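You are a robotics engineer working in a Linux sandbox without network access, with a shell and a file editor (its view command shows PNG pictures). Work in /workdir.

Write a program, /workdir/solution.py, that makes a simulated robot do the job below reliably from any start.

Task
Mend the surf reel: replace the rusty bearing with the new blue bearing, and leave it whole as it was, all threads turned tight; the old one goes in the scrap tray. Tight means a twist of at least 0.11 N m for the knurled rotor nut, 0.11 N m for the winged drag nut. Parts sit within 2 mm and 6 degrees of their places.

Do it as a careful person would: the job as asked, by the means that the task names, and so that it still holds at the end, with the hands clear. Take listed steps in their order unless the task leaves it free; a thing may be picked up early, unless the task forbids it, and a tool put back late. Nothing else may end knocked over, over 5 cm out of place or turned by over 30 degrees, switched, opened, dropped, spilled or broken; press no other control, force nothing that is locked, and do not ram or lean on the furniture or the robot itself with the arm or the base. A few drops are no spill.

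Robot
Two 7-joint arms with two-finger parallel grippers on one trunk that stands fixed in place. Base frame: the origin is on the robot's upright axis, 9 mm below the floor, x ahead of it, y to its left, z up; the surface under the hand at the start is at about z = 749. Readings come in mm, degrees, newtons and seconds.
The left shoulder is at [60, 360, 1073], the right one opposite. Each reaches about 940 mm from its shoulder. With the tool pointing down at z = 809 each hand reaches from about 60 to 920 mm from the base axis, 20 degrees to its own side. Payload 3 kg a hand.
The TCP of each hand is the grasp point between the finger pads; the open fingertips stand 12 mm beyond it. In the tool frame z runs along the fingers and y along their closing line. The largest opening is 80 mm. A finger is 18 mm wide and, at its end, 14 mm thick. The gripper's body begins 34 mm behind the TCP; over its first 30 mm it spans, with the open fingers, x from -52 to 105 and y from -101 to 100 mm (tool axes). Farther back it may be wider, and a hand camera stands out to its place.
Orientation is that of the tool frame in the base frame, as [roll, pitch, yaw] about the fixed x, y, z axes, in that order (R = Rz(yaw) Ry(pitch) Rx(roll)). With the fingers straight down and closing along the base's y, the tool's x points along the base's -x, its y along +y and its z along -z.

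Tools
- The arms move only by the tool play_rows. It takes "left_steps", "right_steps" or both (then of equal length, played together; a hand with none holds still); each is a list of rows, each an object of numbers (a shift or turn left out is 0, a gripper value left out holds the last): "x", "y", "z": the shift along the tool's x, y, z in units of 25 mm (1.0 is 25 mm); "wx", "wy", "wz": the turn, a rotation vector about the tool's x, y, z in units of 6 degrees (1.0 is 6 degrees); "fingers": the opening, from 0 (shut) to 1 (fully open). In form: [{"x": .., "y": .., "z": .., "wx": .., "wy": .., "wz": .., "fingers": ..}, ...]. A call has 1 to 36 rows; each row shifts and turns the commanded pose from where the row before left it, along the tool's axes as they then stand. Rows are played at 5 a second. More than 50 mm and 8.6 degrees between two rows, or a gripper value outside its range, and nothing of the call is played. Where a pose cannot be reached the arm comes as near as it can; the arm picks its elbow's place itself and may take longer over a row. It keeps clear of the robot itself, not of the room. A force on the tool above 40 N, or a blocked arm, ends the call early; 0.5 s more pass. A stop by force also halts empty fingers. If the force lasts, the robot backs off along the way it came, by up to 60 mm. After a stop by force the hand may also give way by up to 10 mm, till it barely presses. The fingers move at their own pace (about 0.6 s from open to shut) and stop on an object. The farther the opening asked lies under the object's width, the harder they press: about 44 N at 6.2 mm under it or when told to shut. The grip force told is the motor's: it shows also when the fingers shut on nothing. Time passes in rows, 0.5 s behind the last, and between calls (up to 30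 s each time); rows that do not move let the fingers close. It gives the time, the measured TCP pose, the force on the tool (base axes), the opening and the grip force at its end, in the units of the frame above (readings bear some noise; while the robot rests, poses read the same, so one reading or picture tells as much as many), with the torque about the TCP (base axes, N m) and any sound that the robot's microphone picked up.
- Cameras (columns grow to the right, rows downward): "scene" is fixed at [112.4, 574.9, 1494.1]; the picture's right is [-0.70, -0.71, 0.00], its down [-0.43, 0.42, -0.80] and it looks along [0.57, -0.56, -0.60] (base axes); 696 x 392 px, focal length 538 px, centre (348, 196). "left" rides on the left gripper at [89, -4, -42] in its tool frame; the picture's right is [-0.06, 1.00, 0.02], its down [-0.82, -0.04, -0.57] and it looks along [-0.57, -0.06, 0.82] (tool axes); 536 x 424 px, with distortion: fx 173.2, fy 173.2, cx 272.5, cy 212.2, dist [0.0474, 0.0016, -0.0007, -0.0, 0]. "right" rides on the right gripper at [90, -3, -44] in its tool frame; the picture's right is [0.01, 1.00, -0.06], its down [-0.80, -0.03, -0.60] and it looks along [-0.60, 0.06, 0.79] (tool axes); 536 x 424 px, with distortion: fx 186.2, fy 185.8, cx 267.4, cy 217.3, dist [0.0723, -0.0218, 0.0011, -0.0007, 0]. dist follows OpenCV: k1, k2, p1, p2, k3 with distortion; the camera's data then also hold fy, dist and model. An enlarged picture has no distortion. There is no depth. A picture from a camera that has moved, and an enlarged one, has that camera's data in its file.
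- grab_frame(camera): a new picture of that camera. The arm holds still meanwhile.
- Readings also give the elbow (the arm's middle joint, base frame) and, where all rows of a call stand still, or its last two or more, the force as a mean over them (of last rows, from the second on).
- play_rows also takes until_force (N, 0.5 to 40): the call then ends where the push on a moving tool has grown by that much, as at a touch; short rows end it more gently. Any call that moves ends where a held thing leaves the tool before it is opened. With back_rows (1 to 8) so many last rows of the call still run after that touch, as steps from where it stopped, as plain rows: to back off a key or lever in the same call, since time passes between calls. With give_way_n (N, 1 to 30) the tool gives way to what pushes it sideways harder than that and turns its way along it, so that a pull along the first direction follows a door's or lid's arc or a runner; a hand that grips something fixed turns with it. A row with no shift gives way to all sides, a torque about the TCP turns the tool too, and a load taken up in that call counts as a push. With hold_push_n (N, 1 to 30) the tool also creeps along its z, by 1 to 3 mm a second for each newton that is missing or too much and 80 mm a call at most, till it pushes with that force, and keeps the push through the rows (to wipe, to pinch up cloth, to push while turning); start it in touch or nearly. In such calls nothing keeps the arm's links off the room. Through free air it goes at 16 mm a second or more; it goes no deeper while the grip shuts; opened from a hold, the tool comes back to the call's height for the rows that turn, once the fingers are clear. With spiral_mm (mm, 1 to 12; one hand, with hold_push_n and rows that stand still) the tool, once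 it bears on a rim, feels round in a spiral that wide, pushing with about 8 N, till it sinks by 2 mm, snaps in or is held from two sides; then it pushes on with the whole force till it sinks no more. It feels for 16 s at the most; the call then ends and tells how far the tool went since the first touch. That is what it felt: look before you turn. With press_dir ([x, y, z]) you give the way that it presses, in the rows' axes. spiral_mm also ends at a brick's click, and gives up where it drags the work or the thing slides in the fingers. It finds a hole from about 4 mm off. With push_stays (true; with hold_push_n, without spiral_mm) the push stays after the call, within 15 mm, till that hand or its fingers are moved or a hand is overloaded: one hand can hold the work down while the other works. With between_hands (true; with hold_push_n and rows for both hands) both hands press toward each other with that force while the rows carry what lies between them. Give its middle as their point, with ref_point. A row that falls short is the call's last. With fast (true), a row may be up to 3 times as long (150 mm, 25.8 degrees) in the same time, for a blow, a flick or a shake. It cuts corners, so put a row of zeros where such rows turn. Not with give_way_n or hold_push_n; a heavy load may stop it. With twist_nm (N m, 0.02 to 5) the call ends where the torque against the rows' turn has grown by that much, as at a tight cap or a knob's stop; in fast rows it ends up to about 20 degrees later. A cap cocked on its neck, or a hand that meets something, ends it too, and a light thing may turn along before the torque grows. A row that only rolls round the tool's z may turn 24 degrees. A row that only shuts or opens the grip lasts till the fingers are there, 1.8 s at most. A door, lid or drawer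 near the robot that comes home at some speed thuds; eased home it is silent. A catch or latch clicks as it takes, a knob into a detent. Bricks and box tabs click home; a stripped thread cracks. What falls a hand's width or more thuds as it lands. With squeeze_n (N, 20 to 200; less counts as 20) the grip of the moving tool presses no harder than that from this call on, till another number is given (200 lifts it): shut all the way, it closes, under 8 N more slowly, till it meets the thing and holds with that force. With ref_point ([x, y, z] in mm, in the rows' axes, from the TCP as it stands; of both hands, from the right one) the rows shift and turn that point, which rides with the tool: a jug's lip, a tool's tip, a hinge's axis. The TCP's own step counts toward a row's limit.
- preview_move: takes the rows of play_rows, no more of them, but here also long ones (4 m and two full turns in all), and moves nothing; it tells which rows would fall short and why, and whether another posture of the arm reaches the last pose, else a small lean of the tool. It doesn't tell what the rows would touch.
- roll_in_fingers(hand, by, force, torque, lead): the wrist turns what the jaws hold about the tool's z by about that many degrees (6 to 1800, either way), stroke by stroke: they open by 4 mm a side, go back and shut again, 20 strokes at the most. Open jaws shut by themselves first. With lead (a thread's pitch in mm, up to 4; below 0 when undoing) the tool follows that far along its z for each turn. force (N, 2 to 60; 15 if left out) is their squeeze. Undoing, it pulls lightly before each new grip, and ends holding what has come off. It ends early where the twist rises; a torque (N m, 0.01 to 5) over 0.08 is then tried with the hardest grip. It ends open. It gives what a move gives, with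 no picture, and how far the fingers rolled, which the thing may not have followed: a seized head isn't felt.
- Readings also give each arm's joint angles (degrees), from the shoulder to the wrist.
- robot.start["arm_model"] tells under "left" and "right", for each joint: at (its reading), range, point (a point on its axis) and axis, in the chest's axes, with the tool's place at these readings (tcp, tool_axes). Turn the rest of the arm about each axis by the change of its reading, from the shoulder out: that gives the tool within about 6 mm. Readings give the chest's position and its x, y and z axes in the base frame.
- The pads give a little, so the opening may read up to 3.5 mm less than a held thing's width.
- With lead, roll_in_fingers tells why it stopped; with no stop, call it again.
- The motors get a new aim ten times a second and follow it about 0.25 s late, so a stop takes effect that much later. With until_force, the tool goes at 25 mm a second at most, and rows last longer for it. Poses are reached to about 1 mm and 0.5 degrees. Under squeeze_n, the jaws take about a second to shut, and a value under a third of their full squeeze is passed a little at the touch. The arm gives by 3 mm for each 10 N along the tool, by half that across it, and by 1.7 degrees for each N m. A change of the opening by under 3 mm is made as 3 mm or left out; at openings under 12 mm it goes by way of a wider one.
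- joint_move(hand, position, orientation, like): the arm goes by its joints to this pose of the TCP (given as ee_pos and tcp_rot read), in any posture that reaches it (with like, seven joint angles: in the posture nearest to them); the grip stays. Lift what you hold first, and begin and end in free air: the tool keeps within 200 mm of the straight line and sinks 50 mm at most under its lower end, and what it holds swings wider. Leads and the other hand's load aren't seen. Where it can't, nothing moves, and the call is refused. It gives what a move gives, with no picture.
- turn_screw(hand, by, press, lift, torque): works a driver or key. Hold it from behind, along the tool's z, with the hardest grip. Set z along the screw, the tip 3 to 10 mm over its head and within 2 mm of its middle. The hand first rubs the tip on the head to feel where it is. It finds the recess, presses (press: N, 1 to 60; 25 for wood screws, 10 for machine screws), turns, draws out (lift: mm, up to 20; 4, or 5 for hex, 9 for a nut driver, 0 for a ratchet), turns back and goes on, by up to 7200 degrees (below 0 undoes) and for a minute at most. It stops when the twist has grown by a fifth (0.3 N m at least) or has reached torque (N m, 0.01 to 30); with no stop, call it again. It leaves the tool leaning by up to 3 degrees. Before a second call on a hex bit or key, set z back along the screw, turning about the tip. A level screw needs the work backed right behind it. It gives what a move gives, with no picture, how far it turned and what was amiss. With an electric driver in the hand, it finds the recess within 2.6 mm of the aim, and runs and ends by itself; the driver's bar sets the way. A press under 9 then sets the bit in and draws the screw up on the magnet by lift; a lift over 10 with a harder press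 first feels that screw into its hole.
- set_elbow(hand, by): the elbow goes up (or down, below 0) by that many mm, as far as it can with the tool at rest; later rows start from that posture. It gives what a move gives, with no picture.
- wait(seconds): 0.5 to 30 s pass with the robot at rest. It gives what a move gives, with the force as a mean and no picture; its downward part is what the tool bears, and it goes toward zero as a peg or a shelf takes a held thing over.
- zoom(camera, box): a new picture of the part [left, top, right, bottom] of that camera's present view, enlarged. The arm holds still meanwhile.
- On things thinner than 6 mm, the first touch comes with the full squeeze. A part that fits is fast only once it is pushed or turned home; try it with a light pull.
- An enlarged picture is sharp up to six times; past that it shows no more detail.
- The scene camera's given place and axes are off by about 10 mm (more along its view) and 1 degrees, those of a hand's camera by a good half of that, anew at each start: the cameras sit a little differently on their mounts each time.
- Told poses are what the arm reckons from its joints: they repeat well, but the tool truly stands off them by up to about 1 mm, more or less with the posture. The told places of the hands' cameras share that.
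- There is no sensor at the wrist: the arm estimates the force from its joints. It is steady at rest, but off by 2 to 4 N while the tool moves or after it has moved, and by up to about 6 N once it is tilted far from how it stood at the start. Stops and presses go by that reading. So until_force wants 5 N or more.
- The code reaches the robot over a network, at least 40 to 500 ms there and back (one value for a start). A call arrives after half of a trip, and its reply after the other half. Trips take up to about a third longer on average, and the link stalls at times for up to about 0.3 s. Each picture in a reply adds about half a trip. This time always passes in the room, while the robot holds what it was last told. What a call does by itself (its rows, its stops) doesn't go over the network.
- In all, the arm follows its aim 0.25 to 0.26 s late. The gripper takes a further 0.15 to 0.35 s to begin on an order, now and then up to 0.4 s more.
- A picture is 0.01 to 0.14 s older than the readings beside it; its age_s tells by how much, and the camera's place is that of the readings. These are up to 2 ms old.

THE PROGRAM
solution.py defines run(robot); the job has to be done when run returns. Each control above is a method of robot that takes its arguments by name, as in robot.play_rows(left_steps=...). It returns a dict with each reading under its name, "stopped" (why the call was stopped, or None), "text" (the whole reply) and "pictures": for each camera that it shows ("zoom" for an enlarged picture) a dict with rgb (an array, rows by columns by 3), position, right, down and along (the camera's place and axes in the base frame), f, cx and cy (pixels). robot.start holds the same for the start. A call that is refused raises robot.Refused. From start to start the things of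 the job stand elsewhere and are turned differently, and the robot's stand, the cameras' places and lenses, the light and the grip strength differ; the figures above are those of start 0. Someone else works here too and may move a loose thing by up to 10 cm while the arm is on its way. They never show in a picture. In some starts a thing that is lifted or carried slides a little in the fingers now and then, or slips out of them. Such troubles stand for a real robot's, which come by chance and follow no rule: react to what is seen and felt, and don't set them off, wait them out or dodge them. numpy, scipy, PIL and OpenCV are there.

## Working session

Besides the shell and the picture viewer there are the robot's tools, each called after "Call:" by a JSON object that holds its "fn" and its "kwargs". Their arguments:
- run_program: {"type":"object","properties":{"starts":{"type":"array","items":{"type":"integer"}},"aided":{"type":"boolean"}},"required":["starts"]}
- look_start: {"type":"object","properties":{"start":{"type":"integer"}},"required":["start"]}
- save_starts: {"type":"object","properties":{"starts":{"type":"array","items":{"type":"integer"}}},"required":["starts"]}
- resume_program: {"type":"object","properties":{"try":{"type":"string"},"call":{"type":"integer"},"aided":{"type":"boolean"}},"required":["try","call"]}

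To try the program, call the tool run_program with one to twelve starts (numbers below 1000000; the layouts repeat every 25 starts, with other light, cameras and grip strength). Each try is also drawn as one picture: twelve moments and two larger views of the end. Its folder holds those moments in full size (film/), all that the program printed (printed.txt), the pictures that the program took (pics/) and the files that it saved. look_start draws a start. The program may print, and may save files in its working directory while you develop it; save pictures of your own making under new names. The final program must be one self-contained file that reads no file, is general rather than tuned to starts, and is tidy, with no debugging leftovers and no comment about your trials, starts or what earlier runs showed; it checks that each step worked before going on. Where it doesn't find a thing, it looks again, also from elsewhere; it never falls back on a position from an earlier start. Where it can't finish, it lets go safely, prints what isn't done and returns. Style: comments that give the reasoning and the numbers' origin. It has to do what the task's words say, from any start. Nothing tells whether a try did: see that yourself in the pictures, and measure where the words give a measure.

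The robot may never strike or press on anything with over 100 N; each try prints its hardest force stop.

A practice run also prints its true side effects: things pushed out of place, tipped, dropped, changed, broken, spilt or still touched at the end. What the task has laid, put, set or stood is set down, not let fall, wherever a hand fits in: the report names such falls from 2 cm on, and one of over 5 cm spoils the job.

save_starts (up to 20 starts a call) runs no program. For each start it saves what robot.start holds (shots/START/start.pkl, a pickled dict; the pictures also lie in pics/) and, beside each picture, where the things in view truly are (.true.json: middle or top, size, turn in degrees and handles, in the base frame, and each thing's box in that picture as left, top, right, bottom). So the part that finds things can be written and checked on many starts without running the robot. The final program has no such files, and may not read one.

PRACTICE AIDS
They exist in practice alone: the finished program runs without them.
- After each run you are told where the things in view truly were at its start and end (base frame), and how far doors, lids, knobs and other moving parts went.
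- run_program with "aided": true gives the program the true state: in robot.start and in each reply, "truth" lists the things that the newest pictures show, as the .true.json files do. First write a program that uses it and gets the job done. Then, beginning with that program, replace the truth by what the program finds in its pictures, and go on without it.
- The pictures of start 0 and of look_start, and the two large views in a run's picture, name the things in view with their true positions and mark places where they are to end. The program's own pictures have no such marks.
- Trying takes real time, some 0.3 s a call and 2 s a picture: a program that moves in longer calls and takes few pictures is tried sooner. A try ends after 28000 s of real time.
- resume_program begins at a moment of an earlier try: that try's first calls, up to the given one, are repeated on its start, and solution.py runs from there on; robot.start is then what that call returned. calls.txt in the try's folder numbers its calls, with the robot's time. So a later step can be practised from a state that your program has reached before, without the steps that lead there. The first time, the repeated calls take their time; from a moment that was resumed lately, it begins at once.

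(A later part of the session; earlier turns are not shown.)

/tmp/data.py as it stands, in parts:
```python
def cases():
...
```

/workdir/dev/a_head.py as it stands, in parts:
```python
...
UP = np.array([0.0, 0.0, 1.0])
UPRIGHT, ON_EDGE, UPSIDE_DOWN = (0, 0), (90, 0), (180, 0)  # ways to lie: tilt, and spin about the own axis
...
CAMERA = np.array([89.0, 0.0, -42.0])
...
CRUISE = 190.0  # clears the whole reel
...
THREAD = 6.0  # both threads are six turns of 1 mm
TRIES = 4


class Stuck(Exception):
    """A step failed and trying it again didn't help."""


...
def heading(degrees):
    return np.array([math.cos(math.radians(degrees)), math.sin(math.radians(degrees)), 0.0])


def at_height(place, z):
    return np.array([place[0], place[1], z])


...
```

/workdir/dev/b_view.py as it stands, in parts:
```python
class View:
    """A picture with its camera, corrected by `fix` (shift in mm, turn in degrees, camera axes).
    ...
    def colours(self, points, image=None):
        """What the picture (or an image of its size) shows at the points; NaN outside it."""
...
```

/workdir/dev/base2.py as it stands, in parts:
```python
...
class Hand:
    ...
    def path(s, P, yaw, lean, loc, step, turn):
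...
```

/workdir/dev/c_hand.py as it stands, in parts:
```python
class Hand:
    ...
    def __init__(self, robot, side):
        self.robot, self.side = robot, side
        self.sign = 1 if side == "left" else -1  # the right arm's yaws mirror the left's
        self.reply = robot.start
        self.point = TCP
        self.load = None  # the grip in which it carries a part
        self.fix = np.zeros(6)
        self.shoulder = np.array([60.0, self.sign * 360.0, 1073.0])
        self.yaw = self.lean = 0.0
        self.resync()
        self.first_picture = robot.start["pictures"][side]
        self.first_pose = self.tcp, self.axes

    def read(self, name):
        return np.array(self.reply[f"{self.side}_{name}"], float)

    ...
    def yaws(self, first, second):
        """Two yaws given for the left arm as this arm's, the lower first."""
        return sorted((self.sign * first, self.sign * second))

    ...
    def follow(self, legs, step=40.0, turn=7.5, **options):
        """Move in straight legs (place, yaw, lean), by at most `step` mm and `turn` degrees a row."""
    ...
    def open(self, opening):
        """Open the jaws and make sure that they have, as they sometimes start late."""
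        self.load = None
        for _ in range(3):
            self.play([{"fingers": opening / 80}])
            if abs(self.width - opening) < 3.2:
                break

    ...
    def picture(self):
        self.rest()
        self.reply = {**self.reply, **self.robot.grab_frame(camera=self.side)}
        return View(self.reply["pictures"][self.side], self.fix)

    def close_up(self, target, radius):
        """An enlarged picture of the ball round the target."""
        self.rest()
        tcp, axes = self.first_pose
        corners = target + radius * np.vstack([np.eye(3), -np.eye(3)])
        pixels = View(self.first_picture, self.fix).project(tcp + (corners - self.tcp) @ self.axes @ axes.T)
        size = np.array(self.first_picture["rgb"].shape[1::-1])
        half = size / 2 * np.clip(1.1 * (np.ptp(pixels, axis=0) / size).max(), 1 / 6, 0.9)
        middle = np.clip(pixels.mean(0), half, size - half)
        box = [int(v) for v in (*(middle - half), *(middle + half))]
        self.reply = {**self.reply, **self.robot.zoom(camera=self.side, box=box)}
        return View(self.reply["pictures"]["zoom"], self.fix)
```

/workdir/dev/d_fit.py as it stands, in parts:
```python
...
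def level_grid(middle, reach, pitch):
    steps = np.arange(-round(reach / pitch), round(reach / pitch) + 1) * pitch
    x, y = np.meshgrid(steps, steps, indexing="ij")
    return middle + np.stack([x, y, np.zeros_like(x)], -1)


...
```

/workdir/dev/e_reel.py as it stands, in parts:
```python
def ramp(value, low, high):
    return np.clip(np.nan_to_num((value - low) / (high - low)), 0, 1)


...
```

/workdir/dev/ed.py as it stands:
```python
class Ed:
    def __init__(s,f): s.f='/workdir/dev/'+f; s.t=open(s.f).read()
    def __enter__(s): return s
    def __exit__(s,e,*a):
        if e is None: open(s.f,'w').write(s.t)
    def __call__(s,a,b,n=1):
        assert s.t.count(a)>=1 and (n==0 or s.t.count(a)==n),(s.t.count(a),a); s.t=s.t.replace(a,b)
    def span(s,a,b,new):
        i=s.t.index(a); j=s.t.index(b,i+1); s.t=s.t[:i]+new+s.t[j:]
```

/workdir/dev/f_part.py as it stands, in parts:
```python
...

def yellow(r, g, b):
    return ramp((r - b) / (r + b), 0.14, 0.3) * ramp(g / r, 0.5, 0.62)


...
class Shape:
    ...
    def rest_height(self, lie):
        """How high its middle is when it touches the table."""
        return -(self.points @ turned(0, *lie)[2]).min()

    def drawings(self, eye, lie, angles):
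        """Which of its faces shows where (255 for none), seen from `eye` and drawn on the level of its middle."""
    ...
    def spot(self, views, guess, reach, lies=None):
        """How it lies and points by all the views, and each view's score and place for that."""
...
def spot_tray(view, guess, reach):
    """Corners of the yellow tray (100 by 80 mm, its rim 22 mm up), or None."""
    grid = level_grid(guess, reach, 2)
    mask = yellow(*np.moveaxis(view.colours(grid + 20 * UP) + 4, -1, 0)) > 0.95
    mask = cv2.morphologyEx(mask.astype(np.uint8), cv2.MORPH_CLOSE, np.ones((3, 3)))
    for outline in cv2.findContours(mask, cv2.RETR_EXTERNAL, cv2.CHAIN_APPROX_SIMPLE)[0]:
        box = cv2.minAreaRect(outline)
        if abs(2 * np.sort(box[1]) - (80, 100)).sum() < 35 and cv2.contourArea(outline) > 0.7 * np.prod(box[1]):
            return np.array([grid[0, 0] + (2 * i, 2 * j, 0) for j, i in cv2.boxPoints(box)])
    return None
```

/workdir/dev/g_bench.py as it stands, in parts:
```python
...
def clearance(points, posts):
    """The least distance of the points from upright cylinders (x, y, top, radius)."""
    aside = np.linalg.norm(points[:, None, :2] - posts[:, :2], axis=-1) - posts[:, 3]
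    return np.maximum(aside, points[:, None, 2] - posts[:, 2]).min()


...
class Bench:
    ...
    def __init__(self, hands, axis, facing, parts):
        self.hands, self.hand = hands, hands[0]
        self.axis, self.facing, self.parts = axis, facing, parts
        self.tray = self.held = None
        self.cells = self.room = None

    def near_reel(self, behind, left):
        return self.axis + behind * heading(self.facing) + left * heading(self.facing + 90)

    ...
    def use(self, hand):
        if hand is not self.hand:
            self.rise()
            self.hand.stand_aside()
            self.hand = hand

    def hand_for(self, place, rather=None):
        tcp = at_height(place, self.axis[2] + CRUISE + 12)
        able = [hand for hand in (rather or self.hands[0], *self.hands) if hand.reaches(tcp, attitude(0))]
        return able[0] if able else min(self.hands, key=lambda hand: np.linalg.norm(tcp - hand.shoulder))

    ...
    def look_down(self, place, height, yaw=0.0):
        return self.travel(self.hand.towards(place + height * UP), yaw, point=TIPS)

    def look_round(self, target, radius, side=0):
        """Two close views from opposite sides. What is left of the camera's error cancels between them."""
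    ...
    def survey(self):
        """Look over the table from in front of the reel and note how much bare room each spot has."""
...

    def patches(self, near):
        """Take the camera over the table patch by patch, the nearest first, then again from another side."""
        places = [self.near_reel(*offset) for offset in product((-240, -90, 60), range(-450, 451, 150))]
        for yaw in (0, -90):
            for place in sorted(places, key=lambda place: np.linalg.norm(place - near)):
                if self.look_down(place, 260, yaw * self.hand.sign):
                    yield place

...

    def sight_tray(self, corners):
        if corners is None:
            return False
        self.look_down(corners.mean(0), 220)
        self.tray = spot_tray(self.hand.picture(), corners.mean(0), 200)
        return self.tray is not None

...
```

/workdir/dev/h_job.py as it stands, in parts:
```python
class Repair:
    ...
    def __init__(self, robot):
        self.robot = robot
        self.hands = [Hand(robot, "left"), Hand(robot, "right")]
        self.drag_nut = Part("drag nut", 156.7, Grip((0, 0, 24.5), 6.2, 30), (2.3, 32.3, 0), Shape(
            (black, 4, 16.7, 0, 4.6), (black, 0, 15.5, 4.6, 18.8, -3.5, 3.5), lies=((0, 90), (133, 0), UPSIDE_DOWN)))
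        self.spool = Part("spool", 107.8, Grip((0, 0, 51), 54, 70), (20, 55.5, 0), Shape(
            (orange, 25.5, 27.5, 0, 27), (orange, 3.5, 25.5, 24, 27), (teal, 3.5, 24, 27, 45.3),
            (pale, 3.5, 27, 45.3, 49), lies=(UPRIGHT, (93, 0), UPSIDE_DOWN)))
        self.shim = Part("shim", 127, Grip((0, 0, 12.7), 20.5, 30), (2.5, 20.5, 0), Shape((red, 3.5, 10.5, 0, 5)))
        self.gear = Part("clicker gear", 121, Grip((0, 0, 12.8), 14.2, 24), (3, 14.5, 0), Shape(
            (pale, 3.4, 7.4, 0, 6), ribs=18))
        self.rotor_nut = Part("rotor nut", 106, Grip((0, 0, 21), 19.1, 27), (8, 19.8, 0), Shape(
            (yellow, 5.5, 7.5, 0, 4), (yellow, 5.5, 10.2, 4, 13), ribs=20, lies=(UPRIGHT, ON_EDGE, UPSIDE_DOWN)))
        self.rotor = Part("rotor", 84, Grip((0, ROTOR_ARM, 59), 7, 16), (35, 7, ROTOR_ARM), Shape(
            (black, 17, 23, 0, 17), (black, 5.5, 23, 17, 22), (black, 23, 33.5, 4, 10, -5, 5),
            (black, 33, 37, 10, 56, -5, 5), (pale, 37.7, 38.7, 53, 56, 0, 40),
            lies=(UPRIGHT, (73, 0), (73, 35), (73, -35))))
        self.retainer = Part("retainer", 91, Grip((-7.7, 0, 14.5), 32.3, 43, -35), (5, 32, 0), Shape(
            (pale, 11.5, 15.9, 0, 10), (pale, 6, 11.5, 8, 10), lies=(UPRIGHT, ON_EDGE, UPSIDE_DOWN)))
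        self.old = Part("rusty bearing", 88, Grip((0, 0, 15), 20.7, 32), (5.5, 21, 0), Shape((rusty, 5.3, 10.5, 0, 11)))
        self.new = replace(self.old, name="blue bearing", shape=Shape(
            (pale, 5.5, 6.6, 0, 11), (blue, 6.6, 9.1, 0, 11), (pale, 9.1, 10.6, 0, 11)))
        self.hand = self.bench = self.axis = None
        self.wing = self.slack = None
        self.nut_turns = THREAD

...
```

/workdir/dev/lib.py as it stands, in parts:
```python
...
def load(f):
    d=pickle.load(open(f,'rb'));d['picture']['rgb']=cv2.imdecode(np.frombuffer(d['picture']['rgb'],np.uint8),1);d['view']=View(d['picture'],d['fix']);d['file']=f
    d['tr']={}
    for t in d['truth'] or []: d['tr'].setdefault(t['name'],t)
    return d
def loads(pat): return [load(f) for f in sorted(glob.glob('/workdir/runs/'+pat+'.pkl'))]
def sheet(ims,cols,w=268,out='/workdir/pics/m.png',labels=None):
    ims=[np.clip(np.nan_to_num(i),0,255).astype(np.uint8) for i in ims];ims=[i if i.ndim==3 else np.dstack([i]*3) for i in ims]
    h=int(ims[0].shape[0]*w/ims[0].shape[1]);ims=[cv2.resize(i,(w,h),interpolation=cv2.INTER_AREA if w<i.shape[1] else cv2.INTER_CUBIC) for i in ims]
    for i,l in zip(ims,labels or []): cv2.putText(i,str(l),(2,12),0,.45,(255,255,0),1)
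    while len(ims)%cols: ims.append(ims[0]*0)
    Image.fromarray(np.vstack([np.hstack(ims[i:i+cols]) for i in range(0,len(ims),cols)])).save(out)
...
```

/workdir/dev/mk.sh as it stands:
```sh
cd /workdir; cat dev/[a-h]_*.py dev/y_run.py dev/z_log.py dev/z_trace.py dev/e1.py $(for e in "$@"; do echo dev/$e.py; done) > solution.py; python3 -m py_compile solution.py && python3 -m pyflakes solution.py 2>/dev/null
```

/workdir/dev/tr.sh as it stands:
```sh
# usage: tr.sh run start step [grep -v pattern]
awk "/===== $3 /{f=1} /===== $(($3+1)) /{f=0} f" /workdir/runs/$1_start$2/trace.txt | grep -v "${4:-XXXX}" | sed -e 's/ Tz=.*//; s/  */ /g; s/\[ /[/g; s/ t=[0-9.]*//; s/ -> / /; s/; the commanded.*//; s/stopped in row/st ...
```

```bash
cd /workdir && cat > dev/cases.py <<'EOF'
exec(open('/workdir/dev/lib.py').read())
import time
C=pickle.load(open('/workdir/dev/cases.pk','rb'))
sel=sys.argv[1:]
by={}
for c in C:
    if sel and not any(s in c['n'] for s in sel): continue
    p=PARTS[c['n']];vs=[load(f)['view'] for f in c['fs']]
    for v in vs: v.white=c['white']
    lie,ang,sc,pl=p.shape.spot(vs,c['guess'],28)
    err=np.linalg.norm(pl.mean(0)[:2]-np.array(c['t']['centre'][:2]))
    by.setdefault(c['n'],[]).append((round(sc.min(),2),round(sc.mean(),2),c['s'],lie[0],c['t']['tilt'],round(err,1)))
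for n,l in by.items():
    l.sort();print(n,len(l),'median %.2f'%np.median([x[1] for x in l]),'maxerr',sorted(x[5] for x in l)[-3:]);print('   ',[tuple(map(float,x)) for x in l[:5]])
EOF
time (python3 dev/cases.py drag spool shim gear > /tmp/a.txt & python3 dev/cases.py rotor retainer bearing > /tmp/b.txt; wait); cat /tmp/a.txt /tmp/b.txt | sed 's/np.float64//g'
```

```text
drag nut 23 median 0.79 maxerr [(1.0), (1.3), (31.2)]
    [(0.3, 0.46, 33.0, 0.0, 11.0, 0.7), (0.32, 0.33, 30.0, 133.0, 0.0, 31.2), (0.62, 0.72, 29.0, 0.0, 0.0, 0.2), (0.68, 0.73, 27.0, 0.0, 0.0, 0.9), (0.71, 0.78, 6.0, 0.0, 0.0, 0.9)]
spool 23 median 0.74 maxerr [(1.0), (1.1), (1.9)]
    [(0.51, 0.56, 34.0, 180.0, 171.0, 1.1), (0.6, 0.7, 30.0, 93.0, 93.0, 0.8), (0.61, 0.64, 32.0, 93.0, 93.0, 0.8), (0.64, 0.71, 4.0, 0.0, 0.0, 0.7), (0.67, 0.71, 33.0, 93.0, 93.0, 0.7)]
shim 22 median 0.86 maxerr [(0.9), (1.2), (1.6)]
    [(0.78, 0.79, 11.0, 0.0, 0.0, 0.6), (0.83, 0.83, 4.0, 0.0, 0.0, 0.8), (0.84, 0.84, 3.0, 0.0, 0.0, 0.6), (0.84, 0.85, 29.0, 0.0, 0.0, 0.6), (0.85, 0.85, 7.0, 0.0, 0.0, 0.5)]
clicker gear 19 median 0.52 maxerr [(0.9), (1.1), (17.8)]
    [(0.01, 0.25, 28.0, 0.0, 180.0, 17.8), (0.23, 0.3, 29.0, 90.0, 90.0, 0.2), (0.31, 0.43, 34.0, 90.0, 90.0, 0.4), (0.39, 0.41, 31.0, 90.0, 90.0, 0.5), (0.42, 0.5, 9.0, 0.0, 0.0, 0.5)]
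rotor nut 20 median 0.70 maxerr [(1.1), (1.3), (1.9)]
    [(0.28, 0.47, 4.0, 0.0, 0.0, 1.0), (0.38, 0.52, 4.0, 0.0, 0.0, 0.5), (0.42, 0.5, 34.0, 180.0, 162.0, 0.8), (0.47, 0.48, 31.0, 180.0, 180.0, 0.0), (0.5, 0.5, 11.0, 0.0, 0.0, 0.7)]
rotor 20 median 0.65 maxerr [(8.8), (8.9), (9.0)]
    [(0.45, 0.51, 25.0, 73.0, 72.0, 4.7), (0.53, 0.54, 34.0, 73.0, 73.0, 1.8), (0.54, 0.56, 28.0, 73.0, 73.0, 5.5), (0.54, 0.59, 29.0, 73.0, 73.0, 2.5), (0.57, 0.58, 31.0, 73.0, 73.0, 2.9)]
retainer 17 median 0.61 maxerr [(1.0), (1.4), (1.6)]
    [(0.5, 0.51, 4.0, 0.0, 0.0, 0.8), (0.5, 0.52, 9.0, 0.0, 0.0, 0.3), (0.52, 0.53, 4.0, 0.0, 0.0, 1.0), (0.52, 0.54, 3.0, 0.0, 0.0, 0.6), (0.52, 0.54, 7.0, 0.0, 0.0, 0.6)]
rusty bearing 23 median 0.86 maxerr [(1.0), (1.5), (1.7)]
    [(0.76, 0.78, 11.0, 0.0, 0.0, 0.2), (0.79, 0.81, 4.0, 0.0, 0.0, 0.7), (0.79, 0.81, 11.0, 0.0, 0.0, 0.6), (0.8, 0.81, 11.0, 0.0, 0.0, 0.4), (0.82, 0.83, 4.0, 0.0, 0.0, 0.3)]
blue bearing 20 median 0.71 maxerr [(1.5), (1.5), (1.6)]
    [(0.35, 0.57, 25.0, 0.0, 0.0, 0.3), (0.44, 0.45, 4.0, 0.0, 0.0, 1.0), (0.44, 0.46, 4.0, 0.0, 0.0, 0.8), (0.48, 0.57, 9.0, 0.0, 0.0, 0.7), (0.53, 0.57, 3.0, 0.0, 0.0, 0.5)]
real	4m56.910s
user	8m49.262s
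sys	0m1.027s
```

```bash
cd /workdir && cat > /tmp/t.py <<'EOF'
exec(open('/workdir/dev/lib.py').read())
C=pickle.load(open('/workdir/dev/cases.pk','rb'))
w=[c['white'] for c in C if '059_start10' in c['fs'][0]][0]
for d in loads('059_start10/v05[3-8]*'):
    v=d['view'];v.white=w
    if d['kind']!='zoom': continue
    z=pickle.load(open('/workdir/runs/059_start10/state11.pk','rb'))['job']['axis'][2]
    print(d['file'][-20:],d['target'],{n:round(float(PARTS[n].shape.spot([v],at_height(d['target'],z),28)[2][0]),2) for n in ('rusty bearing','rotor nut','clicker gear','shim','retainer','blue bearing','drag nut')})
ims=[]
for c in C:
    if (c['n'],c['s']) in (('rotor nut',4),('blue bearing',4),('blue bearing',25),('clicker gear',29),('drag nut',33)):
        ims+=[load(f)['view'].rgb for f in c['fs']]
sheet(ims,6,220)
EOF
python3 /tmp/t.py
```

```text
t10/v053_11-tray.pkl [467.85 358.92 734.  ] {'rusty bearing': 0.0, 'rotor nut': 0.0, 'clicker gear': 0.07, 'shim': 0.0, 'retainer': 0.14, 'blue bearing': 0.05, 'drag nut': 0.0}
t10/v054_11-tray.pkl [488.72 431.66 739.5 ] {'rusty bearing': 0.02, 'rotor nut': 0.3, 'clicker gear': 0.15, 'shim': 0.01, 'retainer': 0.19, 'blue bearing': 0.29, 'drag nut': 0.02}
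t10/v055_11-tray.pkl [488.72 431.66 739.5 ] {'rusty bearing': 0.02, 'rotor nut': 0.31, 'clicker gear': 0.19, 'shim': 0.0, 'retainer': 0.23, 'blue bearing': 0.27, 'drag nut': 0.02}
t10/v057_11-tray.pkl [489.61 433.04 739.5 ] {'rusty bearing': 0.04, 'rotor nut': 0.3, 'clicker gear': 0.13, 'shim': 0.0, 'retainer': 0.19, 'blue bearing': 0.29, 'drag nut': 0.03}
t10/v058_11-tray.pkl [489.61 433.04 739.5 ] {'rusty bearing': 0.02, 'rotor nut': 0.31, 'clicker gear': 0.19, 'shim': 0.0, 'retainer': 0.23, 'blue bearing': 0.27, 'drag nut': 0.02}
```

View /workdir/pics/m.png

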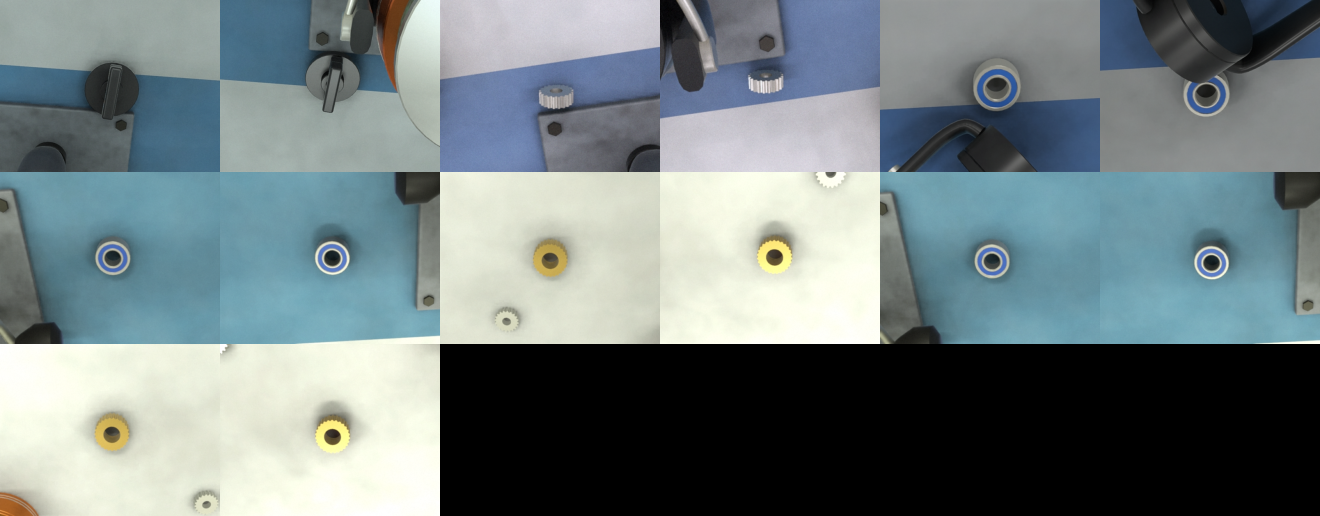

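```bash
cd /workdir && cat > /tmp/t.py <<'EOF'
exec(open('/workdir/dev/lib.py').read())
C=pickle.load(open('/workdir/dev/cases.pk','rb'))
ims=[]
for c in C:
    if (c['n'],c['s']) in (('rotor nut',4),('blue bearing',4),('rotor nut',11),('blue bearing',9)):
      for f in c['fs']:
        v=load(f)['view'];v.white=c['white'];sh=PARTS[c['n']].shape
        lie,a,sc,pl=sh.spot([v],c['guess'],28,[UPRIGHT])
        mid=sh.rest_height(lie)*UP;dr=next(sh.drawings(v.eye-pl[0]-mid,lie,[0]))
        g=level_grid(pl[0],(len(dr)//2)*sh.pitch,sh.pitch);im=v.colours(g+mid)
        s=np.moveaxis((cv2.GaussianBlur(im,(0,0),.8)+4)/(v.white+4),-1,0)
        t=sum(col(*s)*(dr//6==n) for n,col in enumerate(sh.colours));col=t.sum()/(dr<255).sum()
        print(c['n'],c['s'],sc,'col %.2f'%col,'edge %.2f'%(sc[0]/col**2),c['white'],[np.median(im[dr//6==n],0) for n in range(len(sh.colours)) if (dr//6==n).any()])
        ims+=[im,t*255,(dr*37%255)]
sheet(ims,12,110)
EOF
python3 /tmp/t.py | sed 's/array//g;s/, dtype=float32//g'
```

```text
blue bearing 4 [0.45] col 0.71 edge 0.91 [235.32 238.12 220.  ] [([132.41, 138.47, 143.94]), ([ 72.77, 106.36, 178.93]), ([165.94, 171.  , 165.05])]
blue bearing 4 [0.44] col 0.71 edge 0.88 [235.32 238.12 220.  ] [([138.27, 147.95, 160.74]), ([ 90.64, 123.53, 195.33]), ([189.56, 195.6 , 190.08])]
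rotor nut 4 [0.67] col 0.91 edge 0.80 [235.32 238.12 220.  ] [([105.6 ,  91.44,  57.22]), ([190.09, 163.43,  82.25])]
rotor nut 4 [0.38] col 0.70 edge 0.77 [235.32 238.12 220.  ] [([90.1 , 76.91, 48.38]), ([254.28, 237.68, 128.75])]
blue bearing 9 [0.65] col 0.88 edge 0.84 [225.14 223.63 211.35] [([150.19, 157.7 , 156.74]), ([ 73.04, 122.75, 212.25]), ([180.93, 179.73, 175.86])]
blue bearing 9 [0.48] col 0.74 edge 0.88 [225.14 223.63 211.35] [([154.61, 157.48, 170.15]), ([ 94.41, 136.73, 220.06]), ([207.49, 205.25, 208.55])]
rotor nut 11 [0.5] col 0.79 edge 0.79 [174.59 186.42 149.36] [([97.19, 86.32, 51.56]), ([191.03, 165.25,  78.81])]
rotor nut 11 [0.5] col 0.79 edge 0.80 [174.59 186.42 149.36] [([88.59, 76.66, 47.88]), ([207.13, 180.9 ,  88.98])]
blue bearing 4 [0.49] col 0.73 edge 0.91 [235.88 240.17 221.33] [([141.7 , 147.69, 151.27]), ([ 76.66, 111.62, 187.15]), ([172.44, 178.38, 171.11])]
blue bearing 4 [0.44] col 0.71 edge 0.87 [235.88 240.17 221.33] [([139.58, 149.87, 154.7 ]), ([ 91.4 , 124.  , 196.61]), ([188.45, 191.63, 188.73])]
rotor nut 4 [0.66] col 0.91 edge 0.80 [235.88 240.17 221.33] [([112.07,  96.44,  59.33]), ([210.09, 181.06,  91.32])]
rotor nut 4 [0.28] col 0.61 edge 0.74 [235.88 240.17 221.33] [([88.77, 74.54, 47.22]), ([254.27, 244.22, 135.98])]
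rotor nut 11 [0.62] col 0.88 edge 0.80 [162.63 169.46 152.63] [([100.11,  87.84,  52.84]), ([195.94, 169.31,  80.96])]
rotor nut 11 [0.62] col 0.88 edge 0.80 [162.63 169.46 152.63] [([92.71, 81.  , 50.72]), ([219.96, 192.  ,  95.51])]
```

View /workdir/pics/m.png

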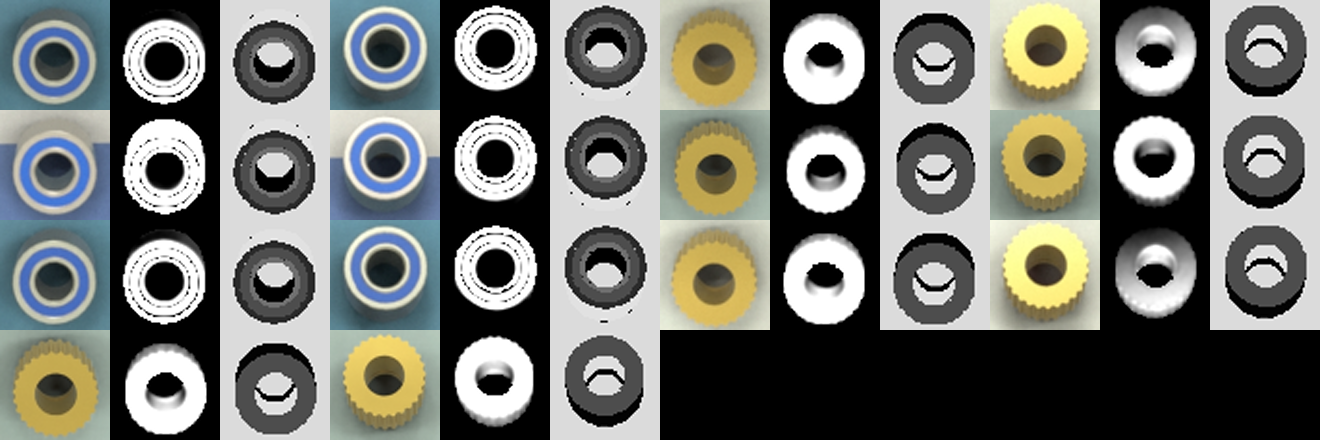

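```bash
cd /workdir && cat > /tmp/e.py <<'EOF'
import sys; sys.path.insert(0,'/workdir/dev')
from ed import Ed
with Ed('f_part.py') as e:
    e('''def yellow(r, g, b):
    return ramp((r - b) / (r + b), 0.14, 0.3) * ramp(g / r, 0.5, 0.62)
''','''def brass(r, g, b):
    return ramp(g / b, 1.15, 1.5) * ramp(r / g, 1.55, 1.35) * ramp(r / g, 0.85, 0.95)
''')
    e('''    mask = yellow(*np.moveaxis(view.colours(grid + 20 * UP) + 4, -1, 0)) > 0.95
    mask = cv2.morphologyEx(mask.astype(np.uint8), cv2.MORPH_CLOSE, np.ones((3, 3)))
''','''    r, g, b = np.moveaxis(view.colours(grid + 20 * UP) + 4, -1, 0)
    mask = cv2.morphologyEx(np.uint8((r > 1.8 * b) & (g > 0.61 * r)), cv2.MORPH_CLOSE, np.ones((3, 3)))
''')
with Ed('h_job.py') as e:
    e("(yellow, 5.5, 7.5, 0, 4), (yellow,","(brass, 5.5, 7.5, 0, 4), (brass,")
with Ed('c_hand.py') as e:
    e("        self.fix = np.zeros(6)\n","        self.fix, self.white = np.zeros(6), None  # see View\n")
    e('''View(self.reply["pictures"]["zoom"], self.fix)''','''View(self.reply["pictures"]["zoom"], self.fix, self.white)''')
with Ed('a_head.py') as e:
    e("TRIES = 4\n","""TRIES = 4

# Matches of a picture with a shape: a part in plain view gives 0.45 to 0.9, a small one
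# on its edge or a half hidden one from 0.3, and other things up to about that much.
GOOD, FAIR = 0.42, 0.26
""")
with Ed('g_bench.py') as e:
    e('''            self.hand = hand

''','''            self.hand = hand
        if hand.white is None:
            bare = self.near_reel(-200, 40 * hand.sign)
            self.look_down(bare, 260)
            hand.white = np.median(hand.close_up(bare, 90).rgb, (0, 1))

''')
    e.span("    def patches(self","    def sight_tray",'''    def patches(self, near, yaw):
        """Take the camera over the table patch by patch, the nearest first."""
        places = [self.near_reel(*offset) for offset in product((-240, -90, 60), range(-450, 451, 150))]
        for place in sorted(places, key=lambda place: np.linalg.norm(place - near)):
            if self.look_down(place, 260, yaw * self.hand.sign):
                yield place

    def sight(self, part, guess, hand, enough):
        """How well a close look at the guess matches the part. If that is enough, note how it lies."""
        guess, shape, posts = at_height(guess, self.axis[2]), part.shape, self.posts(part)
        self.use(self.hand_for(guess, hand))

        def unhidden(side):
            eyes = np.outer((1, -1), heading(side * self.hand.sign)) * CAMERA[0] + (CRUISE + 54) * UP
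            return min(clearance(guess + np.linspace(0.1 * eyes, eyes, 12).reshape(-1, 3), posts), shape.radius)

        views = self.look_round(guess + shape.height / 2 * UP, shape.radius + 28, max((0, 45, 90), key=unhidden))
        lie, angle, scores, (one, other) = shape.spot(views, guess, 28)
        raised = 0.0
        if self.hand.fix.any():  # calibrated views differ only where it lies higher, as on the base plate
            base = views[1].eye - views[0].eye
            share = (one - other) @ base / (base @ base)
            raised = share * (views[0].eye[2] - guess[2] - shape.height / 2)
            if not -4 < raised < 12 or np.linalg.norm(one - other - share * base) > 4:
                return 0.0
        score = min(scores.mean(), 1.5 * scores.min())
        if score > enough:
            part.place, part.angle, part.lie = (one + other) / 2 + raised * (raised > 2.8) * UP, angle, lie
        return score

    def locate(self, part, hand=None):
        """Find the part where it was left, or wherever it has rolled or been moved to. Another reel lies in
        pieces on this table, so a fair match elsewhere counts only once the whole table has shown no better."""
        if part.place is not None and self.sight(part, part.place, hand, FAIR) > FAIR:
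            return
        near = self.near_reel(-60, 0) if part.place is None else part.place
        tried = [(0.0, other.place) for other in self.parts if other is not part and other.place is not None]
        for yaw in (0, -90):
            for patch in self.patches(near, yaw):
                view = self.hand.close_up(patch, 110)
                found = [part.shape.spot([view], patch + 71 * heading(a), 52)[2:] for a in range(45, 360, 90)]
                for (score,), (guess,) in sorted(found, key=lambda each: -each[0][0]):
                    doubts = sum(np.linalg.norm(guess - place) < 12 for _, place in tried)
                    if score > 0.2 + 0.15 * doubts:
                        tried.append((self.sight(part, guess, hand, GOOD), guess))
                        if tried[-1][0] > GOOD:
                            return
            score, guess = max(tried, key=lambda each: each[0], default=(0, None))
            if score > FAIR and self.sight(part, guess, hand, FAIR) > FAIR:
                return
        raise Stuck(f"the {part.name} wasn't found")

    def locate_tray(self):
        if self.sight_tray(spot_tray(self.survey(), self.axis, 450) if self.tray is None else self.tray):
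            return
        for patch in self.patches(self.axis, 0):
            if self.sight_tray(spot_tray(self.hand.picture(), patch, 250)):
                return
        raise Stuck("the scrap tray wasn't found")

''')
EOF
python3 /tmp/e.py; sh dev/mk.sh; python3 dev/cases.py "rotor nut" | sed 's/np.float64//g'; sh dev/tr.sh 059 1 15 | grep -n -B6 -A4 "passed its limit" | head -60
```

```text
rotor nut 20 median 0.74 maxerr [(1.1), (1.3), (1.9)]
    [(0.44, 0.51, 34.0, 180.0, 162.0, 0.8), (0.5, 0.5, 11.0, 0.0, 0.0, 0.7), (0.54, 0.56, 26.0, 90.0, 90.0, 0.4), (0.57, 0.58, 31.0, 180.0, 180.0, 0.1), (0.57, 0.64, 4.0, 0.0, 0.0, 1.1)]
34- feel True #489 l at=[0.1 -0. 143.9] y=-93 l=25 w=24.3 F=[-1.8 -1.8 1.1]
35- travel -93.0 25 25 True #489 l at=[0.1 -0. 143.9] y=-93 l=25 w=24.3 F=[-1.8 -1.8 1.1]
36- move True #490 l at=[0.2 -0.2 145. ] y=-93 l=25 w=24.3 F=[-1.7 -1.7 0.8]
37- settle None #490 l at=[0.2 -0.2 145. ] y=-93 l=25 w=24.3 F=[-1.7 -1.7 0.8]
38- move -93.0 25 True #491 l at=[0. -0.9 118.8] y=-93 l=25 w=24.3 F=[-0.6 -1.8 1.8]
39- feel True #491 l at=[0. -0.9 118.8] y=-93 l=25 w=24.3 F=[-0.6 -1.8 1.8]
40: | stop 9 (left hand): force passed its limit at 40 N (the readings are from after the stop)
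41- grip 19.1 True #493 l at=[-0.5 0.3 116. ] y=-49 l=25 w=19.7 F=[0.3 0.3 0.4]
42- move -137.0 True #494 l at=[0.2 0.2 115.9] y=-137 l=25 w=19.7 F=[0.9 0.7 0.1]
43- grip 19.1 True #497 l at=[0.1 -0.2 116. ] y=-49 l=25 w=19.5 F=[0.8 -0.3 0.7]
44- move -137.0 True #498 l at=[-0.3 -0.1 115.8] y=-137 l=25 w=19.5 F=[-2.7 -0.6 0.2]
45- grip 19.1 True #501 l at=[0. -0. 115.9] y=-49 l=25 w=19.5 F=[-1.2 -0.9 -0.4]
46- move -137.0 True #502 l at=[-0.2 -0. 115.8] y=-137 l=25 w=19.5 F=[-2.4 0.5 2.3]
47: | stop 15 (left hand): force passed its limit at 40 N (the readings are from after the stop)
48- grip 19.1 True #505 l at=[-0.1 -0.2 116.3] y=-49 l=25 w=19.4 F=[-0.2 1.6 1.4]
49- move -137.0 True #506 l at=[-0.2 -0.2 116. ] y=-137 l=25 w=19.4 F=[-2. -1.6 1.9]
50- grip 19.1 True #509 l at=[0.2 -0.5 116.3] y=-49 l=25 w=19.4 F=[-1.2 -0.9 0.4]
51- move -137.0 True #510 l at=[-0.7 -0.5 116.1] y=-137 l=25 w=19.4 F=[-1.8 -2.2 0.8]
```

```bash
cd /workdir && grep -h "passed its" runs/059_*/printed.txt | cut -c1-40 | tr '\n' ';'; echo; for s in 1 10; do sh dev/tr.sh 059 $s 15 | tail -n +22 | cut -c1-100 | grep -v "^ move -\|^ move [0-9]*.0 True" | head -60; done | cut -c1-90 | head -90
```

```text
!! 842.4 12 bearing stopped in row 2 (le;!! 988.7 15 nut stopped in row 9 (left h;!! 1015.9 15 nut stopped in row 15 (left;!! 1527.0 15 nut stopped in row 15 (left;
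 travel -48.0 0.0 True #479 l at=[-0.6 1.3 169.1] y=-48 l=0 w=19.4 F=[-1.1 -0.9 -0.1]
 move True #480 l at=[-0.1 -0.2 169.2] y=-48 l=0 w=19.4 F=[-1.5 -0.6 -0.6]
 settle None #480 l at=[-0.1 -0.2 169.2] y=-48 l=0 w=19.4 F=[-1.5 -0.6 -0.6]
 feel True #481 l at=[-0.1 -0.5 160.5] y=-48 l=0 w=19.4 F=[-0.6 -1.1 -1.1]
 | stop 13 (left hand): force changed by as much as was asked
 feel True #484 l at=[0.3 -0.4 112.1] y=-48 l=0 w=19.4 F=[-1.9 0. 5.5]
 roll -90 -0.6 True #485 l at=[-0.6 -0.5 111.9] y=-138 l=0 w=19.4 F=[-6.3 4.4 7.3]
 feel True #489 l at=[0.1 -0. 143.9] y=-93 l=25 w=24.3 F=[-1.8 -1.8 1.1]
 travel -93.0 25 25 True #489 l at=[0.1 -0. 143.9] y=-93 l=25 w=24.3 F=[-1.8 -1.8 1.1]
 move True #490 l at=[0.2 -0.2 145. ] y=-93 l=25 w=24.3 F=[-1.7 -1.7 0.8]
 settle None #490 l at=[0.2 -0.2 145. ] y=-93 l=25 w=24.3 F=[-1.7 -1.7 0.8]
 feel True #491 l at=[0. -0.9 118.8] y=-93 l=25 w=24.3 F=[-0.6 -1.8 1.8]
 | stop 9 (left hand): force passed its limit at 40 N (the readings are from after the sto
 grip 19.1 True #493 l at=[-0.5 0.3 116. ] y=-49 l=25 w=19.7 F=[0.3 0.3 0.4]
 grip 19.1 True #497 l at=[0.1 -0.2 116. ] y=-49 l=25 w=19.5 F=[0.8 -0.3 0.7]
 grip 19.1 True #501 l at=[0. -0. 115.9] y=-49 l=25 w=19.5 F=[-1.2 -0.9 -0.4]
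 | stop 15 (left hand): force passed its limit at 40 N (the readings are from after the st
 grip 19.1 True #505 l at=[-0.1 -0.2 116.3] y=-49 l=25 w=19.4 F=[-0.2 1.6 1.4]
 grip 19.1 True #509 l at=[0.2 -0.5 116.3] y=-49 l=25 w=19.4 F=[-1.2 -0.9 0.4]
 grip 19.1 True #513 l at=[0.4 -0.5 115.9] y=-49 l=25 w=19.5 F=[-1.2 -0.2 -0.1]
 | stop 9 (left hand): the torque grew by the amount asked
 grip 19.1 True #517 l at=[0.1 -0.2 116.2] y=-49 l=25 w=19.7 F=[-2.1 -1.2 0.9]
 | stop 12 (left hand): the torque grew by the amount asked
 grip 19.1 True #521 l at=[-0.1 0.2 115.7] y=-49 l=25 w=19.7 F=[-1.2 -2.3 -0.6]
 grip 19.1 True #525 l at=[-0.2 0. 115.4] y=-49 l=25 w=19.5 F=[-0.1 1.6 1.2]
 | stop 3 (left hand): the torque grew by the amount asked
 grip 19.1 True #529 l at=[-0. -0.2 115.8] y=-49 l=25 w=19.8 F=[-0.4 -0.6 2.1]
 grip 19.1 True #533 l at=[0.1 -0.3 115.9] y=-49 l=25 w=19.7 F=[-0.8 0.6 -0.3]
 grip 19.1 True #537 l at=[-0. -0.2 116.1] y=-49 l=25 w=19.5 F=[-0.5 -0.8 1.8]
 grip 19.1 True #541 l at=[-0.1 -0.1 116.5] y=-49 l=25 w=19.5 F=[-2.2 -1. 0. ]
 | stop 8 (left hand): the torque grew by the amount asked
 grip 19.1 True #545 l at=[0. -0.2 116.4] y=-49 l=25 w=19.5 F=[-2. -0.2 -0.2]
 grip 19.1 True #549 l at=[-0.3 0. 116.9] y=-49 l=25 w=19.4 F=[-2.6 -0.9 0.8]
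 grip 19.1 True #553 l at=[-0.2 -0.1 116.6] y=-49 l=25 w=19.4 F=[-2.6 -1.9 0.4]
 grip 19.1 True #557 l at=[0.1 -0.4 116.7] y=-49 l=25 w=19.4 F=[-1.5 -0.9 0.3]
 grip 19.1 True #561 l at=[-0.1 -0.2 116.6] y=-49 l=25 w=19.4 F=[-2.3 -2. 0.1]
 grip 19.1 True #565 l at=[0.5 -0.9 117. ] y=-49 l=25 w=19.0 F=[-2.4 -3. -0.1]
 grip 19.1 True #569 l at=[0.2 -0.4 116.7] y=-49 l=25 w=18.9 F=[-2.9 -0.3 0.3]
 grip 19.1 True #573 l at=[0.1 -0.4 116.9] y=-49 l=25 w=18.9 F=[-2.8 -1.2 0.1]
 grip 19.1 True #577 l at=[0.3 -0.2 116.8] y=-49 l=25 w=19.0 F=[-2.6 -2.3 0.1]
 grip 19.1 True #581 l at=[0.1 -0.3 116.8] y=-49 l=25 w=19.2 F=[-2.7 -2.8 0.6]
 grip 19.1 True #585 l at=[0.2 -0.1 116.7] y=-49 l=25 w=19.4 F=[-4. 0.1 0.2]
 grip 19.1 True #589 l at=[0.2 -0.1 117.3] y=-49 l=25 w=19.4 F=[-2.9 -0.1 0. ]
 grip 19.1 True #593 l at=[-0.2 -0.2 116.2] y=-49 l=25 w=19.4 F=[-2.3 -0.3 0.7]
 grip 19.1 True #597 l at=[0.4 -0.4 116.8] y=-49 l=25 w=19.4 F=[-1.8 -0.6 -0.3]
 | stop 2 (left hand): the torque grew by the amount asked
 grip 19.1 True #601 l at=[-0.2 0.1 115.7] y=-49 l=25 w=19.4 F=[-0.5 -0.7 0.4]
 | stop 2 (left hand): the torque grew by the amount asked
 grip 19.1 True #605 l at=[0.1 -0.3 115.8] y=-49 l=25 w=19.4 F=[-0.4 -1.2 0.4]
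 | stop 2 (left hand): the torque grew by the amount asked
 feel True #611 l at=[0.3 -0.3 144.7] y=-93 l=25 w=25.4 F=[-0.1 0.4 1.6]
 travel -93.0 25 25 True #611 l at=[0.3 -0.3 144.7] y=-93 l=25 w=25.4 F=[-0.1 0.4 1.6]
 settle None #611 l at=[0.3 -0.3 144.7] y=-93 l=25 w=25.4 F=[-0.1 0.4 1.6]
 feel True #612 l at=[-0. -0.4 118.2] y=-93 l=25 w=25.4 F=[-1.3 -1. 2.8]
 grip 19.1 True #614 l at=[0.1 -0. 115.9] y=-49 l=25 w=19.4 F=[-1.6 -0.5 0. ]
 feel True #588 l at=[0.3 0.3 159.7] y=-48 l=0 w=18.9 F=[1.2 3.1 2.3]
 | stop 13 (left hand): force changed by as much as was asked
 feel True #591 l at=[0.7 -0.2 113. ] y=-48 l=0 w=18.9 F=[0.2 2.1 2.6]
 roll -90 -0.6 True #592 l at=[0.4 0.2 112.7] y=-138 l=0 w=18.9 F=[-1.4 3.2 9.2]
 feel True #596 l at=[0.2 0.1 144.8] y=-93 l=25 w=24.0 F=[0.2 2.2 -1.1]
 travel -93.0 25 25 True #596 l at=[0.2 0.1 144.8] y=-93 l=25 w=24.0 F=[0.2 2.2 -1.1]
 settle None #596 l at=[0.2 0.1 144.8] y=-93 l=25 w=24.0 F=[0.2 2.2 -1.1]
 feel True #597 l at=[0. -0.1 118.7] y=-93 l=25 w=24.0 F=[1.4 2.6 -1. ]
 grip 19.1 True #599 l at=[0.2 0.1 116.2] y=-49 l=25 w=19.2 F=[1.1 4.4 0. ]
 grip 19.1 True #603 l at=[-0.1 0.2 115.9] y=-49 l=25 w=19.5 F=[0.1 1. 1. ]
 grip 19.1 True #607 l at=[0.2 0. 116.3] y=-49 l=25 w=19.5 F=[-1.5 0.3 0.4]
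 | stop 6 (left hand): the torque grew by the amount asked
 grip 19.1 True #611 l at=[0.2 -0.1 116.2] y=-49 l=25 w=19.5 F=[0.6 1.6 -1.5]
 grip 19.1 True #615 l at=[0.1 0.5 115.7] y=-49 l=25 w=19.5 F=[0.6 2.5 0.6]
 grip 19.1 True #619 l at=[0.4 0.1 116.3] y=-49 l=25 w=19.5 F=[1.7 1.8 1.4]
 grip 19.1 True #623 l at=[0.5 0.2 116.3] y=-49 l=25 w=19.5 F=[0.7 4.8 -0.1]
 grip 19.1 True #627 l at=[0.2 0.3 115.9] y=-49 l=25 w=19.5 F=[0.4 0.1 -0.8]
 | stop 12 (left hand): the torque grew by the amount asked
 grip 19.1 True #631 l at=[-0.3 0.3 116.3] y=-49 l=25 w=19.5 F=[0.5 2.3 0.5]
 | stop 12 (left hand): the torque grew by the amount asked
 grip 19.1 True #635 l at=[0.2 0. 116.5] y=-49 l=25 w=19.5 F=[0.2 3.3 1.1]
 | stop 10 (left hand): the torque grew by the amount asked
 grip 19.1 True #639 l at=[-0. 0.4 116. ] y=-49 l=25 w=19.5 F=[1.5 3.9 0.6]
 grip 19.1 True #643 l at=[0.4 0.1 116.3] y=-49 l=25 w=19.5 F=[-0.5 3.9 -0.4]
 grip 19.1 True #647 l at=[0.2 0.3 115.9] y=-49 l=25 w=19.5 F=[-1.4 1.9 -1.2]
 grip 19.1 True #651 l at=[-0.2 0.5 116.2] y=-49 l=25 w=19.5 F=[0.6 2.8 0.9]
 grip 19.1 True #655 l at=[-0.1 0.5 116. ] y=-49 l=25 w=19.5 F=[-1.4 2.2 -2. ]
 grip 19.1 True #659 l at=[0.4 0.2 116.6] y=-49 l=25 w=19.2 F=[-0.1 1.9 0.6]
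 grip 19.1 True #663 l at=[0.3 0.2 116.1] y=-49 l=25 w=19.5 F=[-1. 0.2 1.3]
 grip 19.1 True #667 l at=[-0.1 0.9 116.2] y=-49 l=25 w=19.5 F=[-1. 3.4 -1.1]
 grip 19.1 True #671 l at=[0.4 0.1 116.2] y=-49 l=25 w=19.5 F=[0.9 2.3 1.4]
 grip 19.1 True #675 l at=[0. 0.4 116. ] y=-49 l=25 w=19.2 F=[0.8 1.7 -0.4]
 grip 19.1 True #679 l at=[-0.1 0.6 116.2] y=-49 l=25 w=19.2 F=[-1.8 4.4 -1.3]
 | stop 12 (left hand): the torque grew by the amount asked
 grip 19.1 True #683 l at=[-0.2 0.8 116.3] y=-49 l=25 w=19.2 F=[2.2 3.1 -0.6]
```

```bash
cd /workdir && cat > /tmp/e.py <<'EOF'
import sys; sys.path.insert(0,'/workdir/dev')
from ed import Ed
with Ed('h_job.py') as e:
    e('''            hand.follow([(clear, hand.yaw, 25), (clear, yaws[0], 25), (clear, yaws[0], 25), (grip, yaws[0], 25)])
''','''            hand.follow([(clear, hand.yaw, 25)] + [(place, yaws[0], 25) for place in np.linspace(clear, grip, 4)])
''')
EOF
python3 /tmp/e.py; sh dev/mk.sh
```

```text
(no output)
```

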